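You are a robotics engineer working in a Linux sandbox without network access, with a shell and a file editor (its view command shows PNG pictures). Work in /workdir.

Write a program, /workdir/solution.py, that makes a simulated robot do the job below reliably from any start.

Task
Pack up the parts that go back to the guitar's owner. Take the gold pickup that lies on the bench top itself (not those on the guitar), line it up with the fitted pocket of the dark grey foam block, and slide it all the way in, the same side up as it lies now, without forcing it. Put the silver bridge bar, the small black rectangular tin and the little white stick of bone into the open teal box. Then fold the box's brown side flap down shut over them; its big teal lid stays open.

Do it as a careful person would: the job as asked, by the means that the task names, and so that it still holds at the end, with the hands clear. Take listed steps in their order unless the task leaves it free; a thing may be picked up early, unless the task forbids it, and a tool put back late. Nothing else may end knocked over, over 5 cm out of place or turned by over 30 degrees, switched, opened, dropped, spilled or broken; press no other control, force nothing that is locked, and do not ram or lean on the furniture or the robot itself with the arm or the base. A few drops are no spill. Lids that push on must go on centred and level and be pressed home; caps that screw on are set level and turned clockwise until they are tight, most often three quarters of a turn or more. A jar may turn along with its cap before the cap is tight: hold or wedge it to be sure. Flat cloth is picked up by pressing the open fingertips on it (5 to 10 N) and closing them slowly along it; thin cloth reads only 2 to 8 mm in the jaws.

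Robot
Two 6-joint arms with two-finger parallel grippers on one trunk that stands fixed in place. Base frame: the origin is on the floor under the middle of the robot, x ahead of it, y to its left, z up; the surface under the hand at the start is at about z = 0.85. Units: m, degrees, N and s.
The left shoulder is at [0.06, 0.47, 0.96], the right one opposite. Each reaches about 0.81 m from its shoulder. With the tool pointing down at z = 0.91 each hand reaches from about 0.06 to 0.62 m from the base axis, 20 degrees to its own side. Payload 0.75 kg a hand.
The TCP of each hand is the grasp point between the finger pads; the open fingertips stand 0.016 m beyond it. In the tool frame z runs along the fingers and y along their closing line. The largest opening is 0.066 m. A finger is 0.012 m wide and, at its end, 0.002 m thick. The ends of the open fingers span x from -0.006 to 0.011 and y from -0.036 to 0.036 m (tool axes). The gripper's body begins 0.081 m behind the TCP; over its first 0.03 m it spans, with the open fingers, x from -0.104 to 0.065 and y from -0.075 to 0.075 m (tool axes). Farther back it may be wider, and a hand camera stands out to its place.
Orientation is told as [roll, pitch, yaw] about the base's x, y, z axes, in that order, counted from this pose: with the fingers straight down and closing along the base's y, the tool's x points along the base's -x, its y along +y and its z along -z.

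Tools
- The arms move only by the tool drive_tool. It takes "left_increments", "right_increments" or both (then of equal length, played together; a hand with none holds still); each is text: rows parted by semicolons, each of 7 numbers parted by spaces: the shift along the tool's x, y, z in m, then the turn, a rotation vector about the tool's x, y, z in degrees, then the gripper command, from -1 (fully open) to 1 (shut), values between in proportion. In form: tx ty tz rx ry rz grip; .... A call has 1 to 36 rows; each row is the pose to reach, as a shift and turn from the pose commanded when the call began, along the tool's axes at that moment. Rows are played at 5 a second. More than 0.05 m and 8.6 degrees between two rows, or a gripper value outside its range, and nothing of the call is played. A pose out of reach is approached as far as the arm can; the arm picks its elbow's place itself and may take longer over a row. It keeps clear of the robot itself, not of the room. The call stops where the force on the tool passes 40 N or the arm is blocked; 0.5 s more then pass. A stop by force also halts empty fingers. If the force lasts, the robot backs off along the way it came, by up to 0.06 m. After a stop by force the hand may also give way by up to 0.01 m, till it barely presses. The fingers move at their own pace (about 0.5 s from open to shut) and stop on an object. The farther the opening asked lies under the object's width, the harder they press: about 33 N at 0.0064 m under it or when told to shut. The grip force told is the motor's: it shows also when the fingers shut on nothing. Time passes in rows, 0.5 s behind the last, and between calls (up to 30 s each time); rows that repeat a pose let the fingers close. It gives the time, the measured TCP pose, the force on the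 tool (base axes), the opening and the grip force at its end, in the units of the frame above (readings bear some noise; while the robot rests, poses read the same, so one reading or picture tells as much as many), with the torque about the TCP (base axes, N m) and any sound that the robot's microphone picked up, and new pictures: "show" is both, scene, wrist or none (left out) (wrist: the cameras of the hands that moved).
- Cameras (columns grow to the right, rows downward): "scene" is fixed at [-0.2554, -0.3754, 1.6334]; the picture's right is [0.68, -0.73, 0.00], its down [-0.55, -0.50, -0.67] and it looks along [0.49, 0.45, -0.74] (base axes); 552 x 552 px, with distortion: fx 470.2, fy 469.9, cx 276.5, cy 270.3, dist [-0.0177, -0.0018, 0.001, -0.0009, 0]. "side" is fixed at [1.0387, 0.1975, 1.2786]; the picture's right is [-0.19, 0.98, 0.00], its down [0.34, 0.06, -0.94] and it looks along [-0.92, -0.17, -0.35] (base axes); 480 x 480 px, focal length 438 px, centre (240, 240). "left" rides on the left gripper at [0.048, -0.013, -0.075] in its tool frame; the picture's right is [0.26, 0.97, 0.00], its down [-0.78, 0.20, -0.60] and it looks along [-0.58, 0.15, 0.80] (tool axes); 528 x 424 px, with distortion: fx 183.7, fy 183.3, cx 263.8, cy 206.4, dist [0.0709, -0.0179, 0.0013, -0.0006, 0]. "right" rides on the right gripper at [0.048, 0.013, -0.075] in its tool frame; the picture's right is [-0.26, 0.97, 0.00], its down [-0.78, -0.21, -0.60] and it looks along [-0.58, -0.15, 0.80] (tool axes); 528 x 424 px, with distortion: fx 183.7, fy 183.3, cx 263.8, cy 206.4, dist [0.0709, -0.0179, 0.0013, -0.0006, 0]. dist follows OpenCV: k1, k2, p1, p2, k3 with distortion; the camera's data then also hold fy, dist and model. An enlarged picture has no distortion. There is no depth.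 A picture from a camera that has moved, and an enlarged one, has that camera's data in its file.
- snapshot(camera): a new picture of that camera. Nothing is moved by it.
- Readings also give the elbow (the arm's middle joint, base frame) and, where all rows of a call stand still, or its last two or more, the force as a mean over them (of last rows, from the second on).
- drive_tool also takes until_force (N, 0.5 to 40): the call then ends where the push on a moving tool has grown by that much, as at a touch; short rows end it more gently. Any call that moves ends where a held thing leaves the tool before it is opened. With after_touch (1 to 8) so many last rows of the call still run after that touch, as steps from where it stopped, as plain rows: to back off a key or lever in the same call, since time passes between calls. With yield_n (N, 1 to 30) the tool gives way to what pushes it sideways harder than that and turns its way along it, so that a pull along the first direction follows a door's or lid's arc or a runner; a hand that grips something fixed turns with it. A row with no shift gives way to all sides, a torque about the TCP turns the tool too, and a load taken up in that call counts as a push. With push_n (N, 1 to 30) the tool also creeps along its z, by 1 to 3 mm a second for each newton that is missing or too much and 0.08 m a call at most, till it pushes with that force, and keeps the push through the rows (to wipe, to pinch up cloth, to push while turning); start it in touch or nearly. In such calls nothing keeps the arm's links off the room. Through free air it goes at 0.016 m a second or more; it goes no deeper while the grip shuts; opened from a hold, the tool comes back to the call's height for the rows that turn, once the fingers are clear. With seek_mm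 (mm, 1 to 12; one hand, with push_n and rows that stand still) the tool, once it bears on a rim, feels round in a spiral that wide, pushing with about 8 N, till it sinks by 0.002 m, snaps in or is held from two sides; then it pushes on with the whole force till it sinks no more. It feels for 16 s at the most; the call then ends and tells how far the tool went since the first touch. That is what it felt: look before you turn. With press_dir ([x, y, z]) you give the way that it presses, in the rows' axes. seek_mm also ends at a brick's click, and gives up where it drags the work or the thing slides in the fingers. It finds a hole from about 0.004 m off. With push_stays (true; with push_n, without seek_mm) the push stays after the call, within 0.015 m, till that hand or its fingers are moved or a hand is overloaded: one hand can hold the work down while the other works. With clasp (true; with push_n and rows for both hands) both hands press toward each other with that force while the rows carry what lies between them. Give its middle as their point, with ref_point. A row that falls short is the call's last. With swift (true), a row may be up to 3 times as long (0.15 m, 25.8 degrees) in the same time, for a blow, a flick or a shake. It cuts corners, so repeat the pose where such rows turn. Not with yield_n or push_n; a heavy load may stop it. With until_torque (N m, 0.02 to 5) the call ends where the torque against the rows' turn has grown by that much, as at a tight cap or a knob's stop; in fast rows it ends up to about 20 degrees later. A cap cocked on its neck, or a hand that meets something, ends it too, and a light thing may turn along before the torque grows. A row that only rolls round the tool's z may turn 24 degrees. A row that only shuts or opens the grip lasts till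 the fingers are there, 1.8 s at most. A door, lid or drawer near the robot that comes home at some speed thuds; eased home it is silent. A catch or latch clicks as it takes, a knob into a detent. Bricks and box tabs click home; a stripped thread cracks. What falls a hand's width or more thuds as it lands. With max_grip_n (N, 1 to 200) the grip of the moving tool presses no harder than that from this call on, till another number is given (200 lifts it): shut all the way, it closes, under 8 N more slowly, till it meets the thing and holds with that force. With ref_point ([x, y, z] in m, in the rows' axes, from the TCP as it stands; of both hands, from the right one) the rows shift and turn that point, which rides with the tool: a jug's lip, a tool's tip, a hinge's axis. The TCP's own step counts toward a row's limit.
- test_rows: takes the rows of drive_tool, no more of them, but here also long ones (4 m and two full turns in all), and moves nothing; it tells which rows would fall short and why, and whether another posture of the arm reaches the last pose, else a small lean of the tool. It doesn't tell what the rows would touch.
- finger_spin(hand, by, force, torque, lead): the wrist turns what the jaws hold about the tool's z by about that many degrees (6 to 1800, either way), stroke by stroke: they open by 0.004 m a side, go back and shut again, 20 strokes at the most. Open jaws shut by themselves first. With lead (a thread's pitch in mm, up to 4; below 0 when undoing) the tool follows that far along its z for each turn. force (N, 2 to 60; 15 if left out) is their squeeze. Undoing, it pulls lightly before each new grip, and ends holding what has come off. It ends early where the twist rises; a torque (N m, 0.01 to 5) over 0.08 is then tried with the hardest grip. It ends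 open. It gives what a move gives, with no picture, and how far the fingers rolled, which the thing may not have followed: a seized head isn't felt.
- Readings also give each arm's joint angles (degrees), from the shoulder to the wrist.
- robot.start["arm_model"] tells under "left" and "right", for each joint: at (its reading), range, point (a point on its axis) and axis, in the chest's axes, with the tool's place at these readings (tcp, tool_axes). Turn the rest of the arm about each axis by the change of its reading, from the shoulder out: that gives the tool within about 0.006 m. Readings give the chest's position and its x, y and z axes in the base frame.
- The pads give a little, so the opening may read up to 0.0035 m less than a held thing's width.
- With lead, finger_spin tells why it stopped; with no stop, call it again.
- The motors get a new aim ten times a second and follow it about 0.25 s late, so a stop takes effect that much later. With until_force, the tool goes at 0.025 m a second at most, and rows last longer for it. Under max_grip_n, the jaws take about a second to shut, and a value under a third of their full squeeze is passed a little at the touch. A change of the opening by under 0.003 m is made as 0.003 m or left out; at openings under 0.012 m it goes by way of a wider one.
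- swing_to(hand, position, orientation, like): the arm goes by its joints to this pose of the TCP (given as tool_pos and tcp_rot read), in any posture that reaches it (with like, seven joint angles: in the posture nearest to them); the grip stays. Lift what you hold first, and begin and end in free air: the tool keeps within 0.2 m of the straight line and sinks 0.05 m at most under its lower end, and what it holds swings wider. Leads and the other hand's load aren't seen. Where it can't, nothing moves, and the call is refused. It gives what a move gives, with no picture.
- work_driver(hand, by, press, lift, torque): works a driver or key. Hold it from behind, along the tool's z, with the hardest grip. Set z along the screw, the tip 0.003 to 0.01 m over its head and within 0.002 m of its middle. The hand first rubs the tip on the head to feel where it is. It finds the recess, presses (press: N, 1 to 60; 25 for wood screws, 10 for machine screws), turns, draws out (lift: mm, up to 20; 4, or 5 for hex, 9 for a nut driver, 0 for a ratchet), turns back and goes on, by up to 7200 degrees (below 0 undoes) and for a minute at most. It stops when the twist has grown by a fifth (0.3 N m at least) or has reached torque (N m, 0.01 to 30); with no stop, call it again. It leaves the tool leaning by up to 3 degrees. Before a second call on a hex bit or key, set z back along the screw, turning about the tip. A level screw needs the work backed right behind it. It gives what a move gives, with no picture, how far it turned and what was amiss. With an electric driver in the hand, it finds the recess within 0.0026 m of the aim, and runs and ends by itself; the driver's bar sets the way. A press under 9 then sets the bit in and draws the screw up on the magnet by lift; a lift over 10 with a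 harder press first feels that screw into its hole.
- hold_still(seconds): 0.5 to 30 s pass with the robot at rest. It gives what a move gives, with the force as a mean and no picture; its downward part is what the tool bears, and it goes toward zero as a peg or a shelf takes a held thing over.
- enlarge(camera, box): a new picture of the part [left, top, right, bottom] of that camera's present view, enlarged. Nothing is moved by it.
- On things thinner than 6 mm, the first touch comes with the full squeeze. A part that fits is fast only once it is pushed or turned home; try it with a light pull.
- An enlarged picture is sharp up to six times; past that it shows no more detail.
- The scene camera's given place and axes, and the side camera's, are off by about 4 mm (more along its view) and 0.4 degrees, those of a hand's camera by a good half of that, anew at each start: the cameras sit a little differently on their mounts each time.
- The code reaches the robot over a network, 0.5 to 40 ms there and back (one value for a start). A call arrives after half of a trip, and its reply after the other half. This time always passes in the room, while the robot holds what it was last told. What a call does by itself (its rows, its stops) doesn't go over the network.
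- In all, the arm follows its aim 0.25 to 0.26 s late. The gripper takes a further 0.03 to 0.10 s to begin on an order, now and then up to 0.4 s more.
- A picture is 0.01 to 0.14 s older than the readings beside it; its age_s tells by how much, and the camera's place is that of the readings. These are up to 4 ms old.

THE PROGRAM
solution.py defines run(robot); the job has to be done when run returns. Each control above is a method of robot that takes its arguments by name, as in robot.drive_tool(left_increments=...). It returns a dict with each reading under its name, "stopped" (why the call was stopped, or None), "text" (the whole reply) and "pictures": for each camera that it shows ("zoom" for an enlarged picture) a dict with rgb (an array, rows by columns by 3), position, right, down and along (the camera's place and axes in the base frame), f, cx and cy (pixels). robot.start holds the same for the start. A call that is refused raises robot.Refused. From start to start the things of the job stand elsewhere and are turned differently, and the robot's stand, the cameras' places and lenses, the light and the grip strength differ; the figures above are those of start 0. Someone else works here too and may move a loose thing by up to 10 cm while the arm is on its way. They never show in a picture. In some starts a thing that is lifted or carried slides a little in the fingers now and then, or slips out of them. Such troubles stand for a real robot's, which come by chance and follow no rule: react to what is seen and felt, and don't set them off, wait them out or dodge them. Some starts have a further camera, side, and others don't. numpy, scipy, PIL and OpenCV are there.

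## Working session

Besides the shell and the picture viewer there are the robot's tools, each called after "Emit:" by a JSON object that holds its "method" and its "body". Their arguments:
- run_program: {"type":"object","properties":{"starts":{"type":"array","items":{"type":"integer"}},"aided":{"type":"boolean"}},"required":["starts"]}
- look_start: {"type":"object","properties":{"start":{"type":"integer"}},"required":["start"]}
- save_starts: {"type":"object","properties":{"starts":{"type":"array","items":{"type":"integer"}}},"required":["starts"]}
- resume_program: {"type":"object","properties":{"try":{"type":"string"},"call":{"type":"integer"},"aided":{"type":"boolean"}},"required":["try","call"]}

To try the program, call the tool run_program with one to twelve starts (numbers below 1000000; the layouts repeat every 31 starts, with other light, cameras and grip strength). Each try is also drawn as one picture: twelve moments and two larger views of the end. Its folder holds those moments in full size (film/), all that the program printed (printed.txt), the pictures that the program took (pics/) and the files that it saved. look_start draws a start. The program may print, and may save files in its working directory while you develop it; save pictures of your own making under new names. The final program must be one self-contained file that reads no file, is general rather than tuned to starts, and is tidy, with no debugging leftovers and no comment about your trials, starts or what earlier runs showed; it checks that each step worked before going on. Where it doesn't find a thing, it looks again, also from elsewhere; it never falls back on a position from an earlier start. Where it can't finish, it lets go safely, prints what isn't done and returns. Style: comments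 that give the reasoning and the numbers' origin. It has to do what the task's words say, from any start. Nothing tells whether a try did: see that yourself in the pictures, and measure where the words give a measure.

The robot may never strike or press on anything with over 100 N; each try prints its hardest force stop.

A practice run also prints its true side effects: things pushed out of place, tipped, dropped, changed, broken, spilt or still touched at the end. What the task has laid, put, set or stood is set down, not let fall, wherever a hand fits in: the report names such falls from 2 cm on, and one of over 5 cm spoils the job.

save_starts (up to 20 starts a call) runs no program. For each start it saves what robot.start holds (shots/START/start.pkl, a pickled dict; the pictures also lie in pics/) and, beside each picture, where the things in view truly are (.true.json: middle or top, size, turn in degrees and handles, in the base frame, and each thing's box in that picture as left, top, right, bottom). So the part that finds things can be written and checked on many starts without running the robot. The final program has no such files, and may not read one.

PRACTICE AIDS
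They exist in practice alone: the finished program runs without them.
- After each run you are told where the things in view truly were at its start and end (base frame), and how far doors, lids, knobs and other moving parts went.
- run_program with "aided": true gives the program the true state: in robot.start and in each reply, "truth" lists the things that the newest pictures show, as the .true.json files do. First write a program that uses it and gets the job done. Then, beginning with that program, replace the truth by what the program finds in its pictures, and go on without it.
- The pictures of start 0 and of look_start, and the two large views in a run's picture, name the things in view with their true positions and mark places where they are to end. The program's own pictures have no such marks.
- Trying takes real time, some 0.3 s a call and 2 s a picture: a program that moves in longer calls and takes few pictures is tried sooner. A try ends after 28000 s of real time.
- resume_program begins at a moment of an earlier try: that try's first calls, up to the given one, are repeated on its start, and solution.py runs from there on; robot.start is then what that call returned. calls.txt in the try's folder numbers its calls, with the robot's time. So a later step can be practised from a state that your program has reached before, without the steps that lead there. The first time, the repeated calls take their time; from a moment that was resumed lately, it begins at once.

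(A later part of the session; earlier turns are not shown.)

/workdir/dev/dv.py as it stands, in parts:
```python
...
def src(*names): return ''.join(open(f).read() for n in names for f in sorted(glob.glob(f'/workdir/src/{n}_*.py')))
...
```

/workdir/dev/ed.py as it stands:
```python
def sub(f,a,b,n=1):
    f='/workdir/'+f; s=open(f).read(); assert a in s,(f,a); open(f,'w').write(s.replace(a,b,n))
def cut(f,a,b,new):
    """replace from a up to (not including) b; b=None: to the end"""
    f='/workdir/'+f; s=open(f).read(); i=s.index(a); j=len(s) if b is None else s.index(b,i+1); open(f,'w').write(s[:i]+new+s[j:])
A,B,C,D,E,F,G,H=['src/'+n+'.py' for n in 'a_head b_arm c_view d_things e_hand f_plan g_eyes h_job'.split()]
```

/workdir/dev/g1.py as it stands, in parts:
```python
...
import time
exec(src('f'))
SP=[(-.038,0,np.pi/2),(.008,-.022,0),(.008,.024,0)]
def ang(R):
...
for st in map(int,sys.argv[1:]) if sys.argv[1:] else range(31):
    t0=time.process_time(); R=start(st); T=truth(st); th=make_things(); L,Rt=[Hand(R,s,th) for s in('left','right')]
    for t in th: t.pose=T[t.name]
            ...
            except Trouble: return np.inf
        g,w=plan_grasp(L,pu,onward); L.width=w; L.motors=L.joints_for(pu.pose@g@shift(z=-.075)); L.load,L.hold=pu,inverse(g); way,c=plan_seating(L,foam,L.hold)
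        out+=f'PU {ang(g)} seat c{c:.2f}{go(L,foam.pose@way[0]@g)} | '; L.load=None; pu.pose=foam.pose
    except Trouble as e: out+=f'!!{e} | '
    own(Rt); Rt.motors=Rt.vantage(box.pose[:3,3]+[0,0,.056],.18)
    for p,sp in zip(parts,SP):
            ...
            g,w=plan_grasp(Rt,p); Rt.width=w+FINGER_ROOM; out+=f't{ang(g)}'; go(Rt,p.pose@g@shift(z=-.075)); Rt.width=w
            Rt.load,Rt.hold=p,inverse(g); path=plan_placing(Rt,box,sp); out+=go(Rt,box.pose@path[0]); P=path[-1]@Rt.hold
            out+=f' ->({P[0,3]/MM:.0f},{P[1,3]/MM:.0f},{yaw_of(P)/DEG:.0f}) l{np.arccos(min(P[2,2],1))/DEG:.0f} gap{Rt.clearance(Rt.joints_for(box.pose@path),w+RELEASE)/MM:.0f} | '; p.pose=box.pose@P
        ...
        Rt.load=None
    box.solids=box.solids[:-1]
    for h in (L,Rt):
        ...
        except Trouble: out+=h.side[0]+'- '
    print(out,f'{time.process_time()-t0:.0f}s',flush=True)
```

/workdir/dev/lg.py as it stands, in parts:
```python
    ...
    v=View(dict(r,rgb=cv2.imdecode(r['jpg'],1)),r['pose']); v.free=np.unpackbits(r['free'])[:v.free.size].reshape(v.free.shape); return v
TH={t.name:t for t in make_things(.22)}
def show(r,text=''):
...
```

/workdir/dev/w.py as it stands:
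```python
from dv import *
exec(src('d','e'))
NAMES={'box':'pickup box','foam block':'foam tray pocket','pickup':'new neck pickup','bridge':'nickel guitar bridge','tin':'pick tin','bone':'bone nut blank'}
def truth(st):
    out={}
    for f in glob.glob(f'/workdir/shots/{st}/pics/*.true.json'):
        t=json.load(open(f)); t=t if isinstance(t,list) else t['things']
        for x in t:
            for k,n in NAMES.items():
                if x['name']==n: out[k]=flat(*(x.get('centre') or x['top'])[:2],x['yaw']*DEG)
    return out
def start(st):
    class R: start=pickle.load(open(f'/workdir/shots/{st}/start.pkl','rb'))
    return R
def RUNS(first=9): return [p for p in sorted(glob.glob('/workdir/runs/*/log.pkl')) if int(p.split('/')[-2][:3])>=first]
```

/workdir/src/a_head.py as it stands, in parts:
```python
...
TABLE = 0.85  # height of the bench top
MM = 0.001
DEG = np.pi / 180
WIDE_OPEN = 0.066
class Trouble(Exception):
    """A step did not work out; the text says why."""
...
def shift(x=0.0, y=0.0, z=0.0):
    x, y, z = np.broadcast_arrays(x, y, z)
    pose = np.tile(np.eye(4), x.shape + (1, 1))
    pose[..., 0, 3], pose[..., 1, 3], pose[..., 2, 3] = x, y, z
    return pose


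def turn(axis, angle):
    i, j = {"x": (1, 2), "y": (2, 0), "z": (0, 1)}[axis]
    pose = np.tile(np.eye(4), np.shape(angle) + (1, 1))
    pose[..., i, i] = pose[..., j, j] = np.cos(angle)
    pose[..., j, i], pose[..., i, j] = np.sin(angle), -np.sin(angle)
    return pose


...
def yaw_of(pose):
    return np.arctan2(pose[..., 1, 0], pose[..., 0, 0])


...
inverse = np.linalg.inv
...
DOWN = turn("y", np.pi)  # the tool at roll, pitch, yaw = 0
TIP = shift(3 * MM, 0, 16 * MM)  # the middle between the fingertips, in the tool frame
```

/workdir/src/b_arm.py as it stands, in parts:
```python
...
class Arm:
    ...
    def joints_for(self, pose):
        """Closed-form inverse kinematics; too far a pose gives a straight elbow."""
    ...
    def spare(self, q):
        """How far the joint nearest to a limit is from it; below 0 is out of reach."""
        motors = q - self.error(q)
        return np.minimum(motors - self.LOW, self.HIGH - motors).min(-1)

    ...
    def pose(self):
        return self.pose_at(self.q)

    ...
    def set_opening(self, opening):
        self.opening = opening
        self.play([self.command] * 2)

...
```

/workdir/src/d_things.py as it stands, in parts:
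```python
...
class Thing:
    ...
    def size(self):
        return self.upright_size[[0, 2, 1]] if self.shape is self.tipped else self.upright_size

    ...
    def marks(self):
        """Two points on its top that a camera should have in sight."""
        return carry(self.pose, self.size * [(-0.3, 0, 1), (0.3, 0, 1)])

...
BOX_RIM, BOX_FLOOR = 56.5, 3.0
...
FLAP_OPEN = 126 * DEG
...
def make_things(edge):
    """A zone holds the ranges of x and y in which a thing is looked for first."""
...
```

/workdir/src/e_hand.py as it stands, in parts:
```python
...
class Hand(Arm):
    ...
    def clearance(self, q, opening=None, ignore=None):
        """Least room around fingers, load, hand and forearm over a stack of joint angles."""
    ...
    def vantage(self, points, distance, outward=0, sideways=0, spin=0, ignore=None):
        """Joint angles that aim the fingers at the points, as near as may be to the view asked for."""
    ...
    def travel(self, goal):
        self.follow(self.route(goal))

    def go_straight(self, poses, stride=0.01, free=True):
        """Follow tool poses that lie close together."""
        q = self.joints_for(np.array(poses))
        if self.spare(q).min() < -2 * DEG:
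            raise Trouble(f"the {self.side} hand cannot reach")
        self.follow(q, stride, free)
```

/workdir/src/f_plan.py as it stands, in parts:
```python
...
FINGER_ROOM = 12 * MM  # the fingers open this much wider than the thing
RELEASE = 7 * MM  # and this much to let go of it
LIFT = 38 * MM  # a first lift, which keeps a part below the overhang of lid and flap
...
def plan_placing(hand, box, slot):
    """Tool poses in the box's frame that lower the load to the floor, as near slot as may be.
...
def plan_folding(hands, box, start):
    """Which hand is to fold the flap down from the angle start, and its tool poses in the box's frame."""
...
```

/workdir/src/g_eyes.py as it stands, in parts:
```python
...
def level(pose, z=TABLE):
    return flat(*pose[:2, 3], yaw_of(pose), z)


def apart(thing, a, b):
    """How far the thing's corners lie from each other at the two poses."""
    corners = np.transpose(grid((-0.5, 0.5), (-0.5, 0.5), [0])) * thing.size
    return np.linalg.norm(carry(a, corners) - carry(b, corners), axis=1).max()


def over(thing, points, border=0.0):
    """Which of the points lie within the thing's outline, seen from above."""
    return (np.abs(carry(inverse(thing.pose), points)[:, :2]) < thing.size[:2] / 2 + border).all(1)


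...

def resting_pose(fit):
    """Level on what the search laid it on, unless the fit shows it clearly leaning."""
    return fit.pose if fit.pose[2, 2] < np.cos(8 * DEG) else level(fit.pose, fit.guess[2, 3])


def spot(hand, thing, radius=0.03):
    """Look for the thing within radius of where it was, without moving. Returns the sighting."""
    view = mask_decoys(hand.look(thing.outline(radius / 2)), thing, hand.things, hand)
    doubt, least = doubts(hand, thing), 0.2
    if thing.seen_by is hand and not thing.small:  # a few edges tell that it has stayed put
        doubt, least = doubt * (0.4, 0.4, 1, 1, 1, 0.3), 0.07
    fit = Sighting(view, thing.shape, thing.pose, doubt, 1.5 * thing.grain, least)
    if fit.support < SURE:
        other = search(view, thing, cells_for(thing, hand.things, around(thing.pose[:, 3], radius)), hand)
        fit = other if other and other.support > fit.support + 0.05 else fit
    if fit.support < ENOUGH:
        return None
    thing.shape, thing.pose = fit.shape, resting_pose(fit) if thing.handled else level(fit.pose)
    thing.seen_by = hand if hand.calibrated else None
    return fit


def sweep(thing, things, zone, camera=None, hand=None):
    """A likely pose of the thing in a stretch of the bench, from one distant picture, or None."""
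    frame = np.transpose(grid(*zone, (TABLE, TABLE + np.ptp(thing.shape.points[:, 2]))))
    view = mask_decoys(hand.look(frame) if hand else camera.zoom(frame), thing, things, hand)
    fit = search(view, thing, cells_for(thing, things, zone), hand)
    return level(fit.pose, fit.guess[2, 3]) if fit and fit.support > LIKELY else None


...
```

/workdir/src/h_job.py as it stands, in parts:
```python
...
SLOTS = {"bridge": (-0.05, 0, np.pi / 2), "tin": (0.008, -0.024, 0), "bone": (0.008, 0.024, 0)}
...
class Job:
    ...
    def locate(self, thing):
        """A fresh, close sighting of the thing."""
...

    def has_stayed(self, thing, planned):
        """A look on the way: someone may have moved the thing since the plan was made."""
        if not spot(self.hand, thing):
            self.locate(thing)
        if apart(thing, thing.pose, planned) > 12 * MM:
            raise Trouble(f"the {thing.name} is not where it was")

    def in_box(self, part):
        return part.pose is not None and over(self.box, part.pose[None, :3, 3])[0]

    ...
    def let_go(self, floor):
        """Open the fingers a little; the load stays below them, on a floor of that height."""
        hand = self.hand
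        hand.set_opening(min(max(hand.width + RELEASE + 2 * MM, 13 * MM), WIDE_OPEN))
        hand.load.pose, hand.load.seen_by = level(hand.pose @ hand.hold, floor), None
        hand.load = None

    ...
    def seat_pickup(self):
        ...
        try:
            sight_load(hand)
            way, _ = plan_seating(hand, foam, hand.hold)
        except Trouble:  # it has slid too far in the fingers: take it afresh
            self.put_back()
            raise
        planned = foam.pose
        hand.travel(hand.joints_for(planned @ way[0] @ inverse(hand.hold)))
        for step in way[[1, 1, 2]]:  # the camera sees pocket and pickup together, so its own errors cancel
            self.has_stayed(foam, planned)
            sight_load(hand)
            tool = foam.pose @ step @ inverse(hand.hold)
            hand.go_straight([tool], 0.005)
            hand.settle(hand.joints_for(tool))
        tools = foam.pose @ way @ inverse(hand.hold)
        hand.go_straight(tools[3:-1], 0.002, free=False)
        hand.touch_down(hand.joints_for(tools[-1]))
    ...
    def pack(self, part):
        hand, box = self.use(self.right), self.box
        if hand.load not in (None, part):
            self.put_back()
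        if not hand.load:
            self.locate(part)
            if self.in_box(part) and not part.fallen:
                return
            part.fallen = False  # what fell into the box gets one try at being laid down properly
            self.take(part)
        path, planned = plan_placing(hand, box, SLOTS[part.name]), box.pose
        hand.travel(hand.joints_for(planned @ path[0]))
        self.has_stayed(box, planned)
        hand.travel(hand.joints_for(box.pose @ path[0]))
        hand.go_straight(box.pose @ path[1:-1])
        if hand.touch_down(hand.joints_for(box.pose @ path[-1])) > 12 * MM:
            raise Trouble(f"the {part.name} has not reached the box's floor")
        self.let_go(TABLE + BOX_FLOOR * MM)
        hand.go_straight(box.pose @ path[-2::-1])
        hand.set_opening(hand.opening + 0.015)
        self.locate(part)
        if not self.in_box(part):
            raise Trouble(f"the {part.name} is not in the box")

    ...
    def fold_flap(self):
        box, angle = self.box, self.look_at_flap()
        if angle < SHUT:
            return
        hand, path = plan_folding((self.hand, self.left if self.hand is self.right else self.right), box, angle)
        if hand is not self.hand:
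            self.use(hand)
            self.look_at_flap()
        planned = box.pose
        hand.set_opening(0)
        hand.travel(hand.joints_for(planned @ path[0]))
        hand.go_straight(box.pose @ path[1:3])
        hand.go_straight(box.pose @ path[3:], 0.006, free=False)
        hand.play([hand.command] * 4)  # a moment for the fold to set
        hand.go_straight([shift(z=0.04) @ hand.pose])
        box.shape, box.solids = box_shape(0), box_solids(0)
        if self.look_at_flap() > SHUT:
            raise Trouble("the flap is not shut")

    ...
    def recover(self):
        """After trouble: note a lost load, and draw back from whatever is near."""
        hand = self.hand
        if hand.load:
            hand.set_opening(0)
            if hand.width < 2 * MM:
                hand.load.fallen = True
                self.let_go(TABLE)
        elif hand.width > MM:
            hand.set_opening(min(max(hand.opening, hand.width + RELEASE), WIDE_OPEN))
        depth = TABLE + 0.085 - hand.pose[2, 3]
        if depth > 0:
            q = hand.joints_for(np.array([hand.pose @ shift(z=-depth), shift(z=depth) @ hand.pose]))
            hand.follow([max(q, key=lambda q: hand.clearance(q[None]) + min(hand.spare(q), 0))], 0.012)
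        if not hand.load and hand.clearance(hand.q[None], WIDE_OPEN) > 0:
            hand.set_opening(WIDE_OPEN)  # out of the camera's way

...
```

```bash
cd /workdir/dev && python3 - <<'E'
from ed import *
cut(G,"def resting_pose","def spot",'''def resting_pose(pose, thing, box):
    """Things lie level on the bench or the box's floor; only the pickup may get onto the foam."""
    if thing.small:
        return level(pose, TABLE + BOX_FLOOR * MM * (box.pose is not None and over(box, pose[None, :3, 3])[0]))
    return pose if thing.handled and pose[2, 3] > TABLE + 5 * MM else level(pose)


''')
sub(G,"resting_pose(fit) if thing.handled else level(fit.pose)","resting_pose(fit.pose, thing, hand.things[0])")
sub(G,"return level(fit.pose, fit.guess[2, 3]) if fit and","return resting_pose(fit.pose, thing, things[0]) if fit and")
sub(H,"way[[1, 1, 2]]","way[1:3]")
cut(H,"    def has_stayed","    def in_box",'''    def check_stayed(self, thing, planned):
        """A look on the way: someone may have moved the thing since the plan was made."""
        posture, seen = self.hand.q, spot(self.hand, thing)
        if not seen:
            self.locate(thing)
        if apart(thing, thing.pose, planned) > 12 * MM:
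            raise Trouble(f"the {thing.name} is not where it was")
        if not seen:
            self.hand.travel(posture)

''')
sub(H,"has_stayed","check_stayed",9)
sub(H,"""        hand.travel(hand.joints_for(box.pose @ path[0]))
        hand.go_straight(box.pose @ path[1:-1])""","""        hand.go_straight(box.pose @ path[:-1])""")
sub(H,"""        hand.go_straight(box.pose @ path[1:3])""","""        self.check_stayed(box, planned)
        hand.go_straight(box.pose @ path[:3])""")
cut(H,"        elif hand.width > MM:","        depth =","""        elif hand.opening == 0 and hand.width > MM:  # shut on something that it should not hold
            hand.set_opening(min(hand.width + FINGER_ROOM, WIDE_OPEN))
""")
sub(H,"""        self.let_go(TABLE + BOX_FLOOR * MM)
""","""        self.let_go(TABLE + BOX_FLOOR * MM)
""")
g='dev/g1.py'
sub(g,"exec(src('f'))","exec(src('f','g','h'))"); sub(g,"SP=[(-.038,0,np.pi/2),(.008,-.022,0),(.008,.024,0)]","SP=list(SLOTS.values())")
sub(g,"make_things()","make_things(.22)"); sub(g,"L.joints_for(pu.pose@g@shift(z=-.075)); L.load,L.hold=pu,inverse(g);","L.joints_for(pu.pose@g@shift(z=-LIFT)); L.load,L.hold=pu,inverse(g); pu.pose=None;")
sub(g,"Rt.vantage(box.pose[:3,3]+[0,0,.056],.18)","Rt.vantage(box.marks(),.18,ignore=box)")
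sub(g,"Rt.load,Rt.hold=p,inverse(g);","Rt.motors=Rt.joints_for(p.pose@g@shift(z=-LIFT)); p.pose=None; Rt.load,Rt.hold=p,inverse(g);")
cut(g,"    box.solids=box.solids[:-1]","    print(out","    try: out+=plan_folding((Rt,L),box,FLAP_OPEN)[0].side\n    except Trouble as e: out+=f'!!{e}'\n")
E
cd ..; export OMP_NUM_THREADS=1; (python3 dev/g1.py $(seq 0 15) > tmp/g0.txt 2>&1 & python3 dev/g1.py $(seq 16 30) > tmp/g1.txt 2>&1; wait); cat tmp/g0.txt tmp/g1.txt | sed 's/ ->([^)]*)//g' | cut -c1-130
```

```text
0: PU 0 seat c0.00 | t0^106 l16 gap13 | t0^136 l0 gap10 | t0^136 l18 gap10 | right 7s
1: PU 10 seat c0.00 | t0^90 l16 gap13 | t0^90 l0 gap10 | t0^90 l16 gap9 | right 2s
2: PU 0 seat c0.00 | t0^106 l16 gap13 | t0^106 l0 gap10 | t0^106 l16 gap9 | right 4s
3: PU 0 seat c0.00 | t0^90 l8 gap15 | t0^90 l0 gap9 | t0^93 l18 gap9 | left 4s
4: PU 0 seat c0.00 | t0 l11 gap6 | t0!!the right hand has no room to set the tin down | t0^95 l16 gap1 | right 25s
5: PU 0 seat c0.00^82 | t24^104 l11 gap11 | t10^108 l0 gap7 | t0^93 l18 gap4 | right 20s
6: PU 0 seat c0.00 | t0^90 l8 gap8 | t0^93 l8 gap11 | t0^106 l16 gap7 | right 3s
7: PU 0 seat c0.00^82 | t0^106 l8 gap15 | t36^130 l24 gap12 | t0^98 l29 gap3 | right 39s
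8: PU 0 seat c0.00^82 | t0^106 l16 gap13 | t0^106 l0 gap9 | t24^98 l22 gap12 | left 4s
9: PU 0 seat c0.00 | t30^222 l11 gap6 | t12^165 l0 gap9 | t0^166 l18 gap10 | right 7s
10: PU 0 seat c0.00 | t0^106 l16 gap13 | t0^106 l0 gap10 | t0^106 l16 gap9 | right 4s
11: PU 0 seat c0.00 | t0^136 l8 gap15 | t12^165 l16 gap8 | t0^135 l18 gap6 | right 16s
12: PU 0 seat c0.00 | t0^106 l16 gap13 | t24^192 l24 gap11 | t0^166 l16 gap7 | right 30s
13: PU 0 seat c0.00 | t12^165 l25 gap11 | t0^166 l0 gap10 | t0^136 l18 gap10 | right 7s
14: PU 10 seat c0.00 | t0^106 l16 gap13 | t0^105 l0 gap10 | t0^90 l16 gap9 | right 3s
15: PU 0 seat c0.00 | t26^223 l8 gap10 | t0^226 l0 gap9 | t0^135 l18 gap10 | right 10s
16: PU 0 seat c0.00 | t0^90 l8 gap15 | t0^106 l0 gap9 | t0^106 l18 gap9 | right 4s
17: PU 0 seat c0.00 | t0^96 l18 gap14 | t0^93 l8 gap11 | t0^93 l18 gap9 | left 2s
18: PU 0 seat c0.00 | t0^106 l8 gap15 | t0^106 l0 gap9 | t0^93 l18 gap9 | left 4s
19: PU 0 seat c0.00 | t12^97 l11 gap11 | t0^166 l0 gap9 | t0^196 l16 gap8 | left 12s
20: PU 0 seat c0.00 | t0^106 l16 gap13 | t0^106 l0 gap10 | t0^106 l16 gap9 | right 4s
21: PU 0 seat c0.00 | t12^92 l16 gap6 | t0^96 l16 gap10 | t0^93 l18 gap7 | left 3s
22: PU 0 seat c0.10 | t0^91 l24 gap10 | t0^92 l8 gap5 | t0^93 l18 gap5 | left 7s
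23: PU 0 seat c0.00 | t24^134 l16 gap9 | t0^106 l8 gap9 | t0^106 l18 gap9 | right 11s
24: PU 0 seat c0.00 | t0^136 l16 gap13 | t20^108 l16 gap10 | t0^106 l16 gap7 | right 6s
25: PU 0 seat c0.00 | t0^93 l11 gap10 | t0^91 l8 gap7 | t0^90 l16 gap4 | right 26s
26: PU 0 seat c0.00^82 | t36^217 l11 gap11 | t36^160 l16 gap6 | t0^136 l16 gap3 | right 57s
27: PU 0 seat c0.00 | t24^97 l18 gap10 | t0^196 l0 gap10 | t0^136 l16 gap9 | left 10s
28: PU 0 seat c0.00 | t0^106 l8 gap15 | t24^101 l24 gap11 | t0^95 l18 gap6 | left 13s
29: PU 0 seat c0.00 | t0^90 l16 gap13 | t16^102 l18 gap10 | t0^95 l22 gap6 | left 13s
30: PU 0 seat c0.00 | t0^106 l16 gap13 | t0^106 l0 gap10 | t24^104 l16 gap2 | right 30s
```

```bash
cd /workdir; cat > dev/g2.py <<'E'
from w import *
import time
exec(src('f','g','h'))
st=int(sys.argv[1]); R=start(st); T=truth(st); th=make_things(.22); h=Hand(R,'right',th); h.calibrated=True
for t in th: t.pose=T[t.name]; t.seen_by=h
box,foam,pu,*parts=th; print(box.pose[:2,3],yaw_of(box.pose)/DEG)
for p in parts:
    p.pose=None; h.load=p
    for spin,pitch in ((0,0),(0,24),(0,-24),(90,0),(90,24),(90,-24)):
        if spin and p.name=='bridge': continue
        g=shift(0,0,(1.5+6*abs(np.sin(pitch*DEG)))*MM)@turn('z',spin*DEG)@turn('y',pitch*DEG)@DOWN@inverse(TIP); h.hold=inverse(g); w=h.width=p.size[0 if spin else 1]; t0=time.process_time()
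        try:
            path=plan_placing(h,box,SLOTS[p.name]); P=path[-1]@h.hold; q=h.joints_for(box.pose@path)
            print(p.name,spin,pitch,f'({P[0,3]/MM:.0f},{P[1,3]/MM:.0f},{yaw_of(P)/DEG:.0f}) l{np.arccos(min(P[2,2],1))/DEG:.0f} tool {(box.pose@path[-1])[:3,2]} gap{h.clearance(q,w+RELEASE)/MM:.0f} spare {h.spare(q).min()/DEG:.0f} {time.process_time()-t0:.0f}s')
        except Trouble as e: print(p.name,spin,pitch,'--',f'{time.process_time()-t0:.0f}s')
E
export OMP_NUM_THREADS=1; (python3 dev/g2.py 4 > tmp/g0.txt 2>&1 & python3 dev/g2.py 30 > tmp/g1.txt 2>&1; wait); cat tmp/g0.txt tmp/g1.txt
```

```text
[0.37 0.04] 43.0
bridge 0 0 (12,-12,-90) l11 tool [ 0.01  0.2  -0.98] gap6 spare 2 2s
bridge 0 24 (12,-12,-90) l11 tool [-0.1   0.29 -0.95] gap6 spare 7 1s
bridge 0 -24 (12,-12,90) l11 tool [-0.1   0.29 -0.95] gap7 spare 6 2s
tin 0 0 (28,-12,0) l16 tool [ 0.2   0.19 -0.96] gap10 spare 7 2s
tin 0 24 (12,-4,-90) l11 tool [-0.1   0.29 -0.95] gap6 spare 6 6s
tin 0 -24 (20,-12,0) l8 tool [ 0.2   0.19 -0.96] gap6 spare 13 2s
tin 90 0 (12,-20,179) l11 tool [ 0.01  0.2  -0.98] gap6 spare 5 3s
tin 90 24 (12,-4,-179) l11 tool [-0.1   0.29 -0.95] gap6 spare 6 4s
tin 90 -24 (12,-12,1) l11 tool [-0.1   0.29 -0.95] gap7 spare 6 4s
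bone 0 0 (28,28,-33) l22 tool [ 0.02  0.38 -0.92] gap8 spare 14 2s
bone 0 24 (28,12,-62) l24 tool [-0.1   0.38 -0.92] gap10 spare 5 7s
bone 0 -24 (28,12,1) l11 tool [ 0.11  0.29 -0.95] gap9 spare 8 3s
bone 90 0 (28,20,-121) l22 tool [ 0.02  0.38 -0.92] gap9 spare 14 7s
bone 90 24 (12,-4,-179) l11 tool [-0.1   0.29 -0.95] gap5 spare 7 9s
bone 90 -24 (28,12,-90) l11 tool [ 0.11  0.29 -0.95] gap10 spare 8 7s
[ 0.34 -0.1 ] 91.0
bridge 0 0 (-28,-4,-90) l16 tool [ 0.   -0.28 -0.96] gap13 spare 26 0s
bridge 0 24 (-20,-4,-90) l11 tool [-0.27 -0.13 -0.95] gap9 spare 18 1s
bridge 0 -24 (-20,-4,90) l11 tool [-0.27 -0.13 -0.95] gap11 spare 19 1s
tin 0 0 (12,-12,0) l0 tool [-0.  0. -1.] gap10 spare 34 0s
tin 0 24 (4,-12,0) l8 tool [ 0.   -0.28 -0.96] gap10 spare 20 0s
tin 0 -24 (4,-12,180) l8 tool [ 0.   -0.28 -0.96] gap10 spare 17 0s
tin 90 0 (4,-20,180) l0 tool [ 0.  0. -1.] gap9 spare 34 0s
tin 90 24 (4,-20,180) l16 tool [-0.14 -0.   -0.99] gap10 spare 30 0s
tin 90 -24 (4,-28,180) l8 tool [ 0.28  0.   -0.96] gap9 spare 39 0s
bone 0 0 (12,28,0) l16 tool [-0.28 -0.   -0.96] gap15 spare 28 0s
bone 0 24 (12,20,-90) l0 tool [-0.41 -0.01 -0.91] gap9 spare 20 1s
bone 0 -24 (12,12,179) l11 tool [-0.13 -0.28 -0.95] gap11 spare 15 1s
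bone 90 0 (4,20,180) l8 tool [-0.14 -0.   -0.99] gap9 spare 35 0s
bone 90 24 (4,20,180) l8 tool [-0.28 -0.   -0.96] gap9 spare 28 0s
bone 90 -24 (4,4,180) l24 tool [ 0. -0. -1.] gap10 spare 37 1s
```

```bash
cd /workdir && wc -l src/*.py dev/*.py && cat src/a_head.py src/b_arm.py
```

```text
    68 src/a_head.py
   181 src/b_arm.py
   241 src/c_view.py
   145 src/d_things.py
   205 src/e_hand.py
   140 src/f_plan.py
   165 src/g_eyes.py
   342 src/h_job.py
    42 dev/ba.py
    41 dev/dv.py
    23 dev/e1.py
    10 dev/e2.py
    24 dev/e3.py
    38 dev/e4.py
     6 dev/ed.py
    48 dev/ev.py
    28 dev/f1.py
    26 dev/f2.py
    22 dev/f3.py
    18 dev/f4.py
    34 dev/g1.py
    15 dev/g2.py
    87 dev/geo.py
    12 dev/grid.py
    97 dev/hook.py
    20 dev/kin.py
    18 dev/lg.py
    38 dev/lib0.py
    10 dev/mont.py
    11 dev/one.py
    30 dev/p1.py
    10 dev/plot.py
    27 dev/r1.py
    15 dev/r2.py
    15 dev/rect.py
    12 dev/s1.py
    18 dev/summ.py
    15 dev/t1.py
    18 dev/t2.py
    11 dev/t3.py
    16 dev/t4.py
    15 dev/t5.py
    23 dev/t6.py
    23 dev/t7.py
    21 dev/t8.py
    25 dev/t9.py
    10 dev/top.py
    15 dev/w.py
  2474 total
import numpy as np
import cv2
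from scipy.optimize import least_squares
from scipy.spatial.transform import Rotation

TABLE = 0.85  # height of the bench top
MM = 0.001
DEG = np.pi / 180
WIDE_OPEN = 0.066


class Trouble(Exception):
    """A step did not work out; the text says why."""


# ----------------------------------------------------------------------------
# Poses are 4 x 4 matrices. Every helper also takes whole stacks of them.
# ----------------------------------------------------------------------------

def shift(x=0.0, y=0.0, z=0.0):
    x, y, z = np.broadcast_arrays(x, y, z)
    pose = np.tile(np.eye(4), x.shape + (1, 1))
    pose[..., 0, 3], pose[..., 1, 3], pose[..., 2, 3] = x, y, z
    return pose


def turn(axis, angle):
    i, j = {"x": (1, 2), "y": (2, 0), "z": (0, 1)}[axis]
    pose = np.tile(np.eye(4), np.shape(angle) + (1, 1))
    pose[..., i, i] = pose[..., j, j] = np.cos(angle)
    pose[..., j, i], pose[..., i, j] = np.sin(angle), -np.sin(angle)
    return pose


def flat(x, y, yaw, z=TABLE):
    """Pose of a thing that lies level."""
    return shift(x, y, z) @ turn("z", yaw)


def nudge(step):
    """Pose from three shifts and a rotation vector."""
    pose = shift(*step[:3])
    pose[:3, :3] = Rotation.from_rotvec(step[3:]).as_matrix()
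    return pose


def as_step(pose):
    """The reverse of nudge."""
    return np.concatenate([pose[..., :3, 3], Rotation.from_matrix(pose[..., :3, :3]).as_rotvec()], -1)


def carry(pose, points):
    return points @ np.swapaxes(pose[..., :3, :3], -1, -2) + pose[..., None, :3, 3]


def yaw_of(pose):
    return np.arctan2(pose[..., 1, 0], pose[..., 0, 0])


def grid(*axes):
    """Every combination of the given values, as one flat array per axis."""
    return [a.ravel() for a in np.meshgrid(*axes, indexing="ij")]


inverse = np.linalg.inv
CORNERS = np.transpose(grid(*[(-1, 1)] * 3))  # of a cube
DOWN = turn("y", np.pi)  # the tool at roll, pitch, yaw = 0
TIP = shift(3 * MM, 0, 16 * MM)  # the middle between the fingertips, in the tool frame


# ----------------------------------------------------------------------------
# The arm
# ----------------------------------------------------------------------------

class Arm:
    """One arm in joint angles: waist, shoulder, elbow, forearm roll, wrist, spin.

    The motors read some degrees beside the true angles. That offset is found
    with the hand camera (calibrate); every pose outside this class is a true one.
    """

    # The told ranges less a margin; elbow and wrist stay clear of straight,
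    # where the robot could flip into another posture.
    LOW = np.array([-150, -65, 14, -80, 14, -163]) * DEG
    HIGH = np.array([150, 76, 150, 80, 117, 163]) * DEG
    # Friction holds a joint this far behind its command, whichever way it goes.
    BAND = np.array([0.12, 0.8, 0.38, 0.1, 0.1, 0.1]) * DEG
    # Usual size of the six joint offsets and of the shoulder's and elbow's sag.
    OFFSET_SPREAD = np.array([0.8, 1, 1.2, 2.5, 2.5, 3, 1, 1]) * DEG

    def __init__(self, robot, side):
        self.robot, self.side = robot, side
        model = robot.start["arm_model"][side]
        shoulder, elbow, wrist = np.array(model["point"])[[1, 3, 5]]
        self.shoulder = shoulder + robot.start["chest position"]
        self.links = [np.linalg.norm(d) for d in
                      (elbow - shoulder, wrist - elbow, model["tcp"] - wrist)]
        self.offset = np.zeros(8)
        self.opening = WIDE_OPEN
        self.note(robot.start)
        self.command = self.motors.copy()
        self.droop = np.zeros(6)  # how far the motors rest from their command, friction apart
        self.slack = np.zeros(6)  # the way each joint went last, from -1 to 1

    def frames(self, q):
        """Poses of the forearm (at the elbow) and of the tool."""
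        q = np.moveaxis(q, -1, 0)
        forearm = (shift(*self.shoulder) @ turn("z", q[0]) @ turn("y", q[1])
                   @ shift(z=self.links[0]) @ turn("y", q[2]))
        return forearm, (forearm @ shift(z=self.links[1]) @ turn("z", q[3])
                         @ turn("y", q[4]) @ turn("z", q[5]) @ shift(z=self.links[2]))

    def pose_at(self, q):
        return self.frames(q)[1]

    def joints_for(self, pose):
        """Closed-form inverse kinematics; too far a pose gives a straight elbow."""
        a, b, c = self.links
        x, y, z = np.moveaxis(pose[..., :3, 3] - c * pose[..., :3, 2] - self.shoulder, -1, 0)
        waist = np.arctan2(y, x)
        elbow = np.arccos(np.clip((x * x + y * y + z * z - a * a - b * b) / (2 * a * b), -1, 1))
        lean = np.arctan2(np.hypot(x, y), z) - np.arctan2(b * np.sin(elbow), a + b * np.cos(elbow))
        m = turn("y", -lean - elbow) @ turn("z", -waist) @ pose
        return np.stack([waist, lean, elbow, np.arctan2(m[..., 1, 2], m[..., 0, 2]),
                         np.arccos(np.clip(m[..., 2, 2], -1, 1)),
                         np.arctan2(m[..., 2, 1], -m[..., 2, 0])], -1)

    def error(self, q, offset=None):
        """True angles less motor angles. Sag grows with the link's lever."""
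        offset = self.offset if offset is None else offset
        fore = np.sin(q[..., 1] + q[..., 2])
        error = np.zeros_like(q) + offset[:6]
        error[..., 1] += offset[6] * (np.sin(q[..., 1]) + fore - 1.3)
        error[..., 2] += offset[7] * (fore - 0.9)
        return error

    def spare(self, q):
        """How far the joint nearest to a limit is from it; below 0 is out of reach."""
        motors = q - self.error(q)
        return np.minimum(motors - self.LOW, self.HIGH - motors).min(-1)

    @property
    def q(self):
        return self.motors + self.error(self.motors)

    @property
    def pose(self):
        return self.pose_at(self.q)

    def note(self, reply):
        self.read = shift(*reply[self.side + "_tool_pos"])
        self.read[:3, :3] = Rotation.from_euler(
            "xyz", reply[self.side + "_tcp_rot"], degrees=True).as_matrix() @ DOWN[:3, :3]
        self.motors = self.joints_for(self.read)
        self.width = reply[self.side + "_width"]

    def play(self, commands):
        """One drive_tool call through the given motor angles."""
        back = inverse(self.pose_at(self.command))
        steps = as_step(back @ self.pose_at(np.array(commands)))
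        grip = np.clip(1 - 2 * self.opening / WIDE_OPEN, -1, 1)
        rows = "; ".join(" ".join(f"{v:.5f}" for v in (*s[:3], *s[3:] / DEG, grip)) for s in steps)
        try:
            reply = self.robot.drive_tool(**{self.side + "_increments": rows})
        except self.robot.Refused as refusal:
            raise Trouble(f"a move of the {self.side} arm was refused ({refusal})")
        self.note(reply)
        self.command = commands[-1]
        if reply["stopped"]:
            self.command, self.slack = self.motors + self.droop, np.zeros(6)
            raise Trouble(f"the {self.side} arm was stopped ({reply['stopped']})")

    def set_opening(self, opening):
        self.opening = opening
        self.play([self.command] * 2)

    def subdivide(self, path, stride):
        """Even steps along a path of joint angles: stride metres or 7 degrees at most."""
        fine = np.vstack([path[0], *(np.linspace(a, b, 20)[1:] for a, b in zip(path, path[1:]))])
        poses = self.pose_at(fine)
        moved, turned = np.linalg.norm(as_step(inverse(poses[:-1]) @ poses[1:]).reshape(-1, 2, 3), axis=2).T
        length = np.r_[0, np.cumsum(np.maximum(moved / stride, turned / (7 * DEG)) + 1e-9)]
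        marks = np.linspace(0, length[-1], int(length[-1]) + 2)
        return np.stack([np.interp(marks, length, joint) for joint in fine.T], 1)

    def follow(self, path, stride=0.025, free=True):
        """Go through the true joint angles of path, stride metres a row.

        What is left over after a free move is droop and is made up for from then
        on. A move into contact teaches nothing: the soft arm just presses, with
        about 1 N for each millimetre that it is held back.
        """
        aims = self.subdivide(np.vstack([self.q, path]), stride)
        ease = np.array([[0.6], [0.9], [1]])  # so that the joints do not coast past the end
        aims = np.vstack([aims[1:-1], aims[-2] + ease * (aims[-1] - aims[-2])])
        aims -= self.error(aims - self.error(aims))
        for part in np.array_split(aims, -(-len(aims) // 22)):  # 22 rows turn under 180 degrees
            commands = []
            for last, aim in zip([self.motors, *part], part):
                self.slack = np.clip(self.slack + (aim - last) / (0.03 * DEG), -1, 1)
                commands.append(aim + self.droop + self.BAND * self.slack)
            self.play(commands)
            if free:
                self.droop = np.clip(self.droop + 0.85 * (aim - self.motors), -3 * DEG, 3 * DEG)

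    def miss(self, q):
        """From the fingertips to where they would be at q."""
        return (self.pose_at(q) @ TIP - self.pose @ TIP)[:3, 3]

    def settle(self, q, within=MM):
        for _ in range(4):
            if np.linalg.norm(self.miss(q)) < within:
                break
            self.follow([q], 0.005)

    def touch_down(self, q):
        """Go on to q, where something may be met; returns how far above q the tool stays.

        Friction can hold the tool some millimetres short just as a touch does, so a
        miss of that size is pushed once more, which adds 8 N at the most.
        """
        droop = self.droop
        self.follow([q], 0.005)
        if 1.2 * MM < -self.miss(q)[2] < 9 * MM:
            self.follow([q], 0.005)
        self.droop = droop
        return -self.miss(q)[2]

    def calibrate(self, looks, anchor):
        """Find the offsets with which all looks show one thing lying level on the bench.

        A look holds the motor angles, the thing's pose in the tool frame and its
        covariance. No look can tell the waist's offset, so the thing is tied loosely to
        anchor, its place as known so far. Returns the thing's pose and the worst miss
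        in standard deviations.
        """
        motors, seen, covariance = (np.array(part) for part in zip(*looks))
        model_noise = np.diag(np.repeat([0.5 * MM, 0.2 * DEG], 3) ** 2)
        whiten = inverse(np.linalg.cholesky(covariance + model_noise))

        def misses(v):
            poses = self.pose_at(motors + self.error(motors, v[:8])) @ seen
            steps = whiten @ as_step(inverse(poses) @ flat(*v[8:]))[..., None]
            return np.r_[np.arctan((v[8:10] - anchor) / (8 * MM)), v[:8] / self.OFFSET_SPREAD, steps.ravel()]

        rough = self.pose_at(motors[0] + self.error(motors[0])) @ seen[0]
        fit = least_squares(misses, np.r_[self.offset, rough[:2, 3], yaw_of(rough)], x_scale=0.01)
        self.offset = fit.x[:8]
        return flat(*fit.x[8:]), np.abs(fit.fun).max()
```

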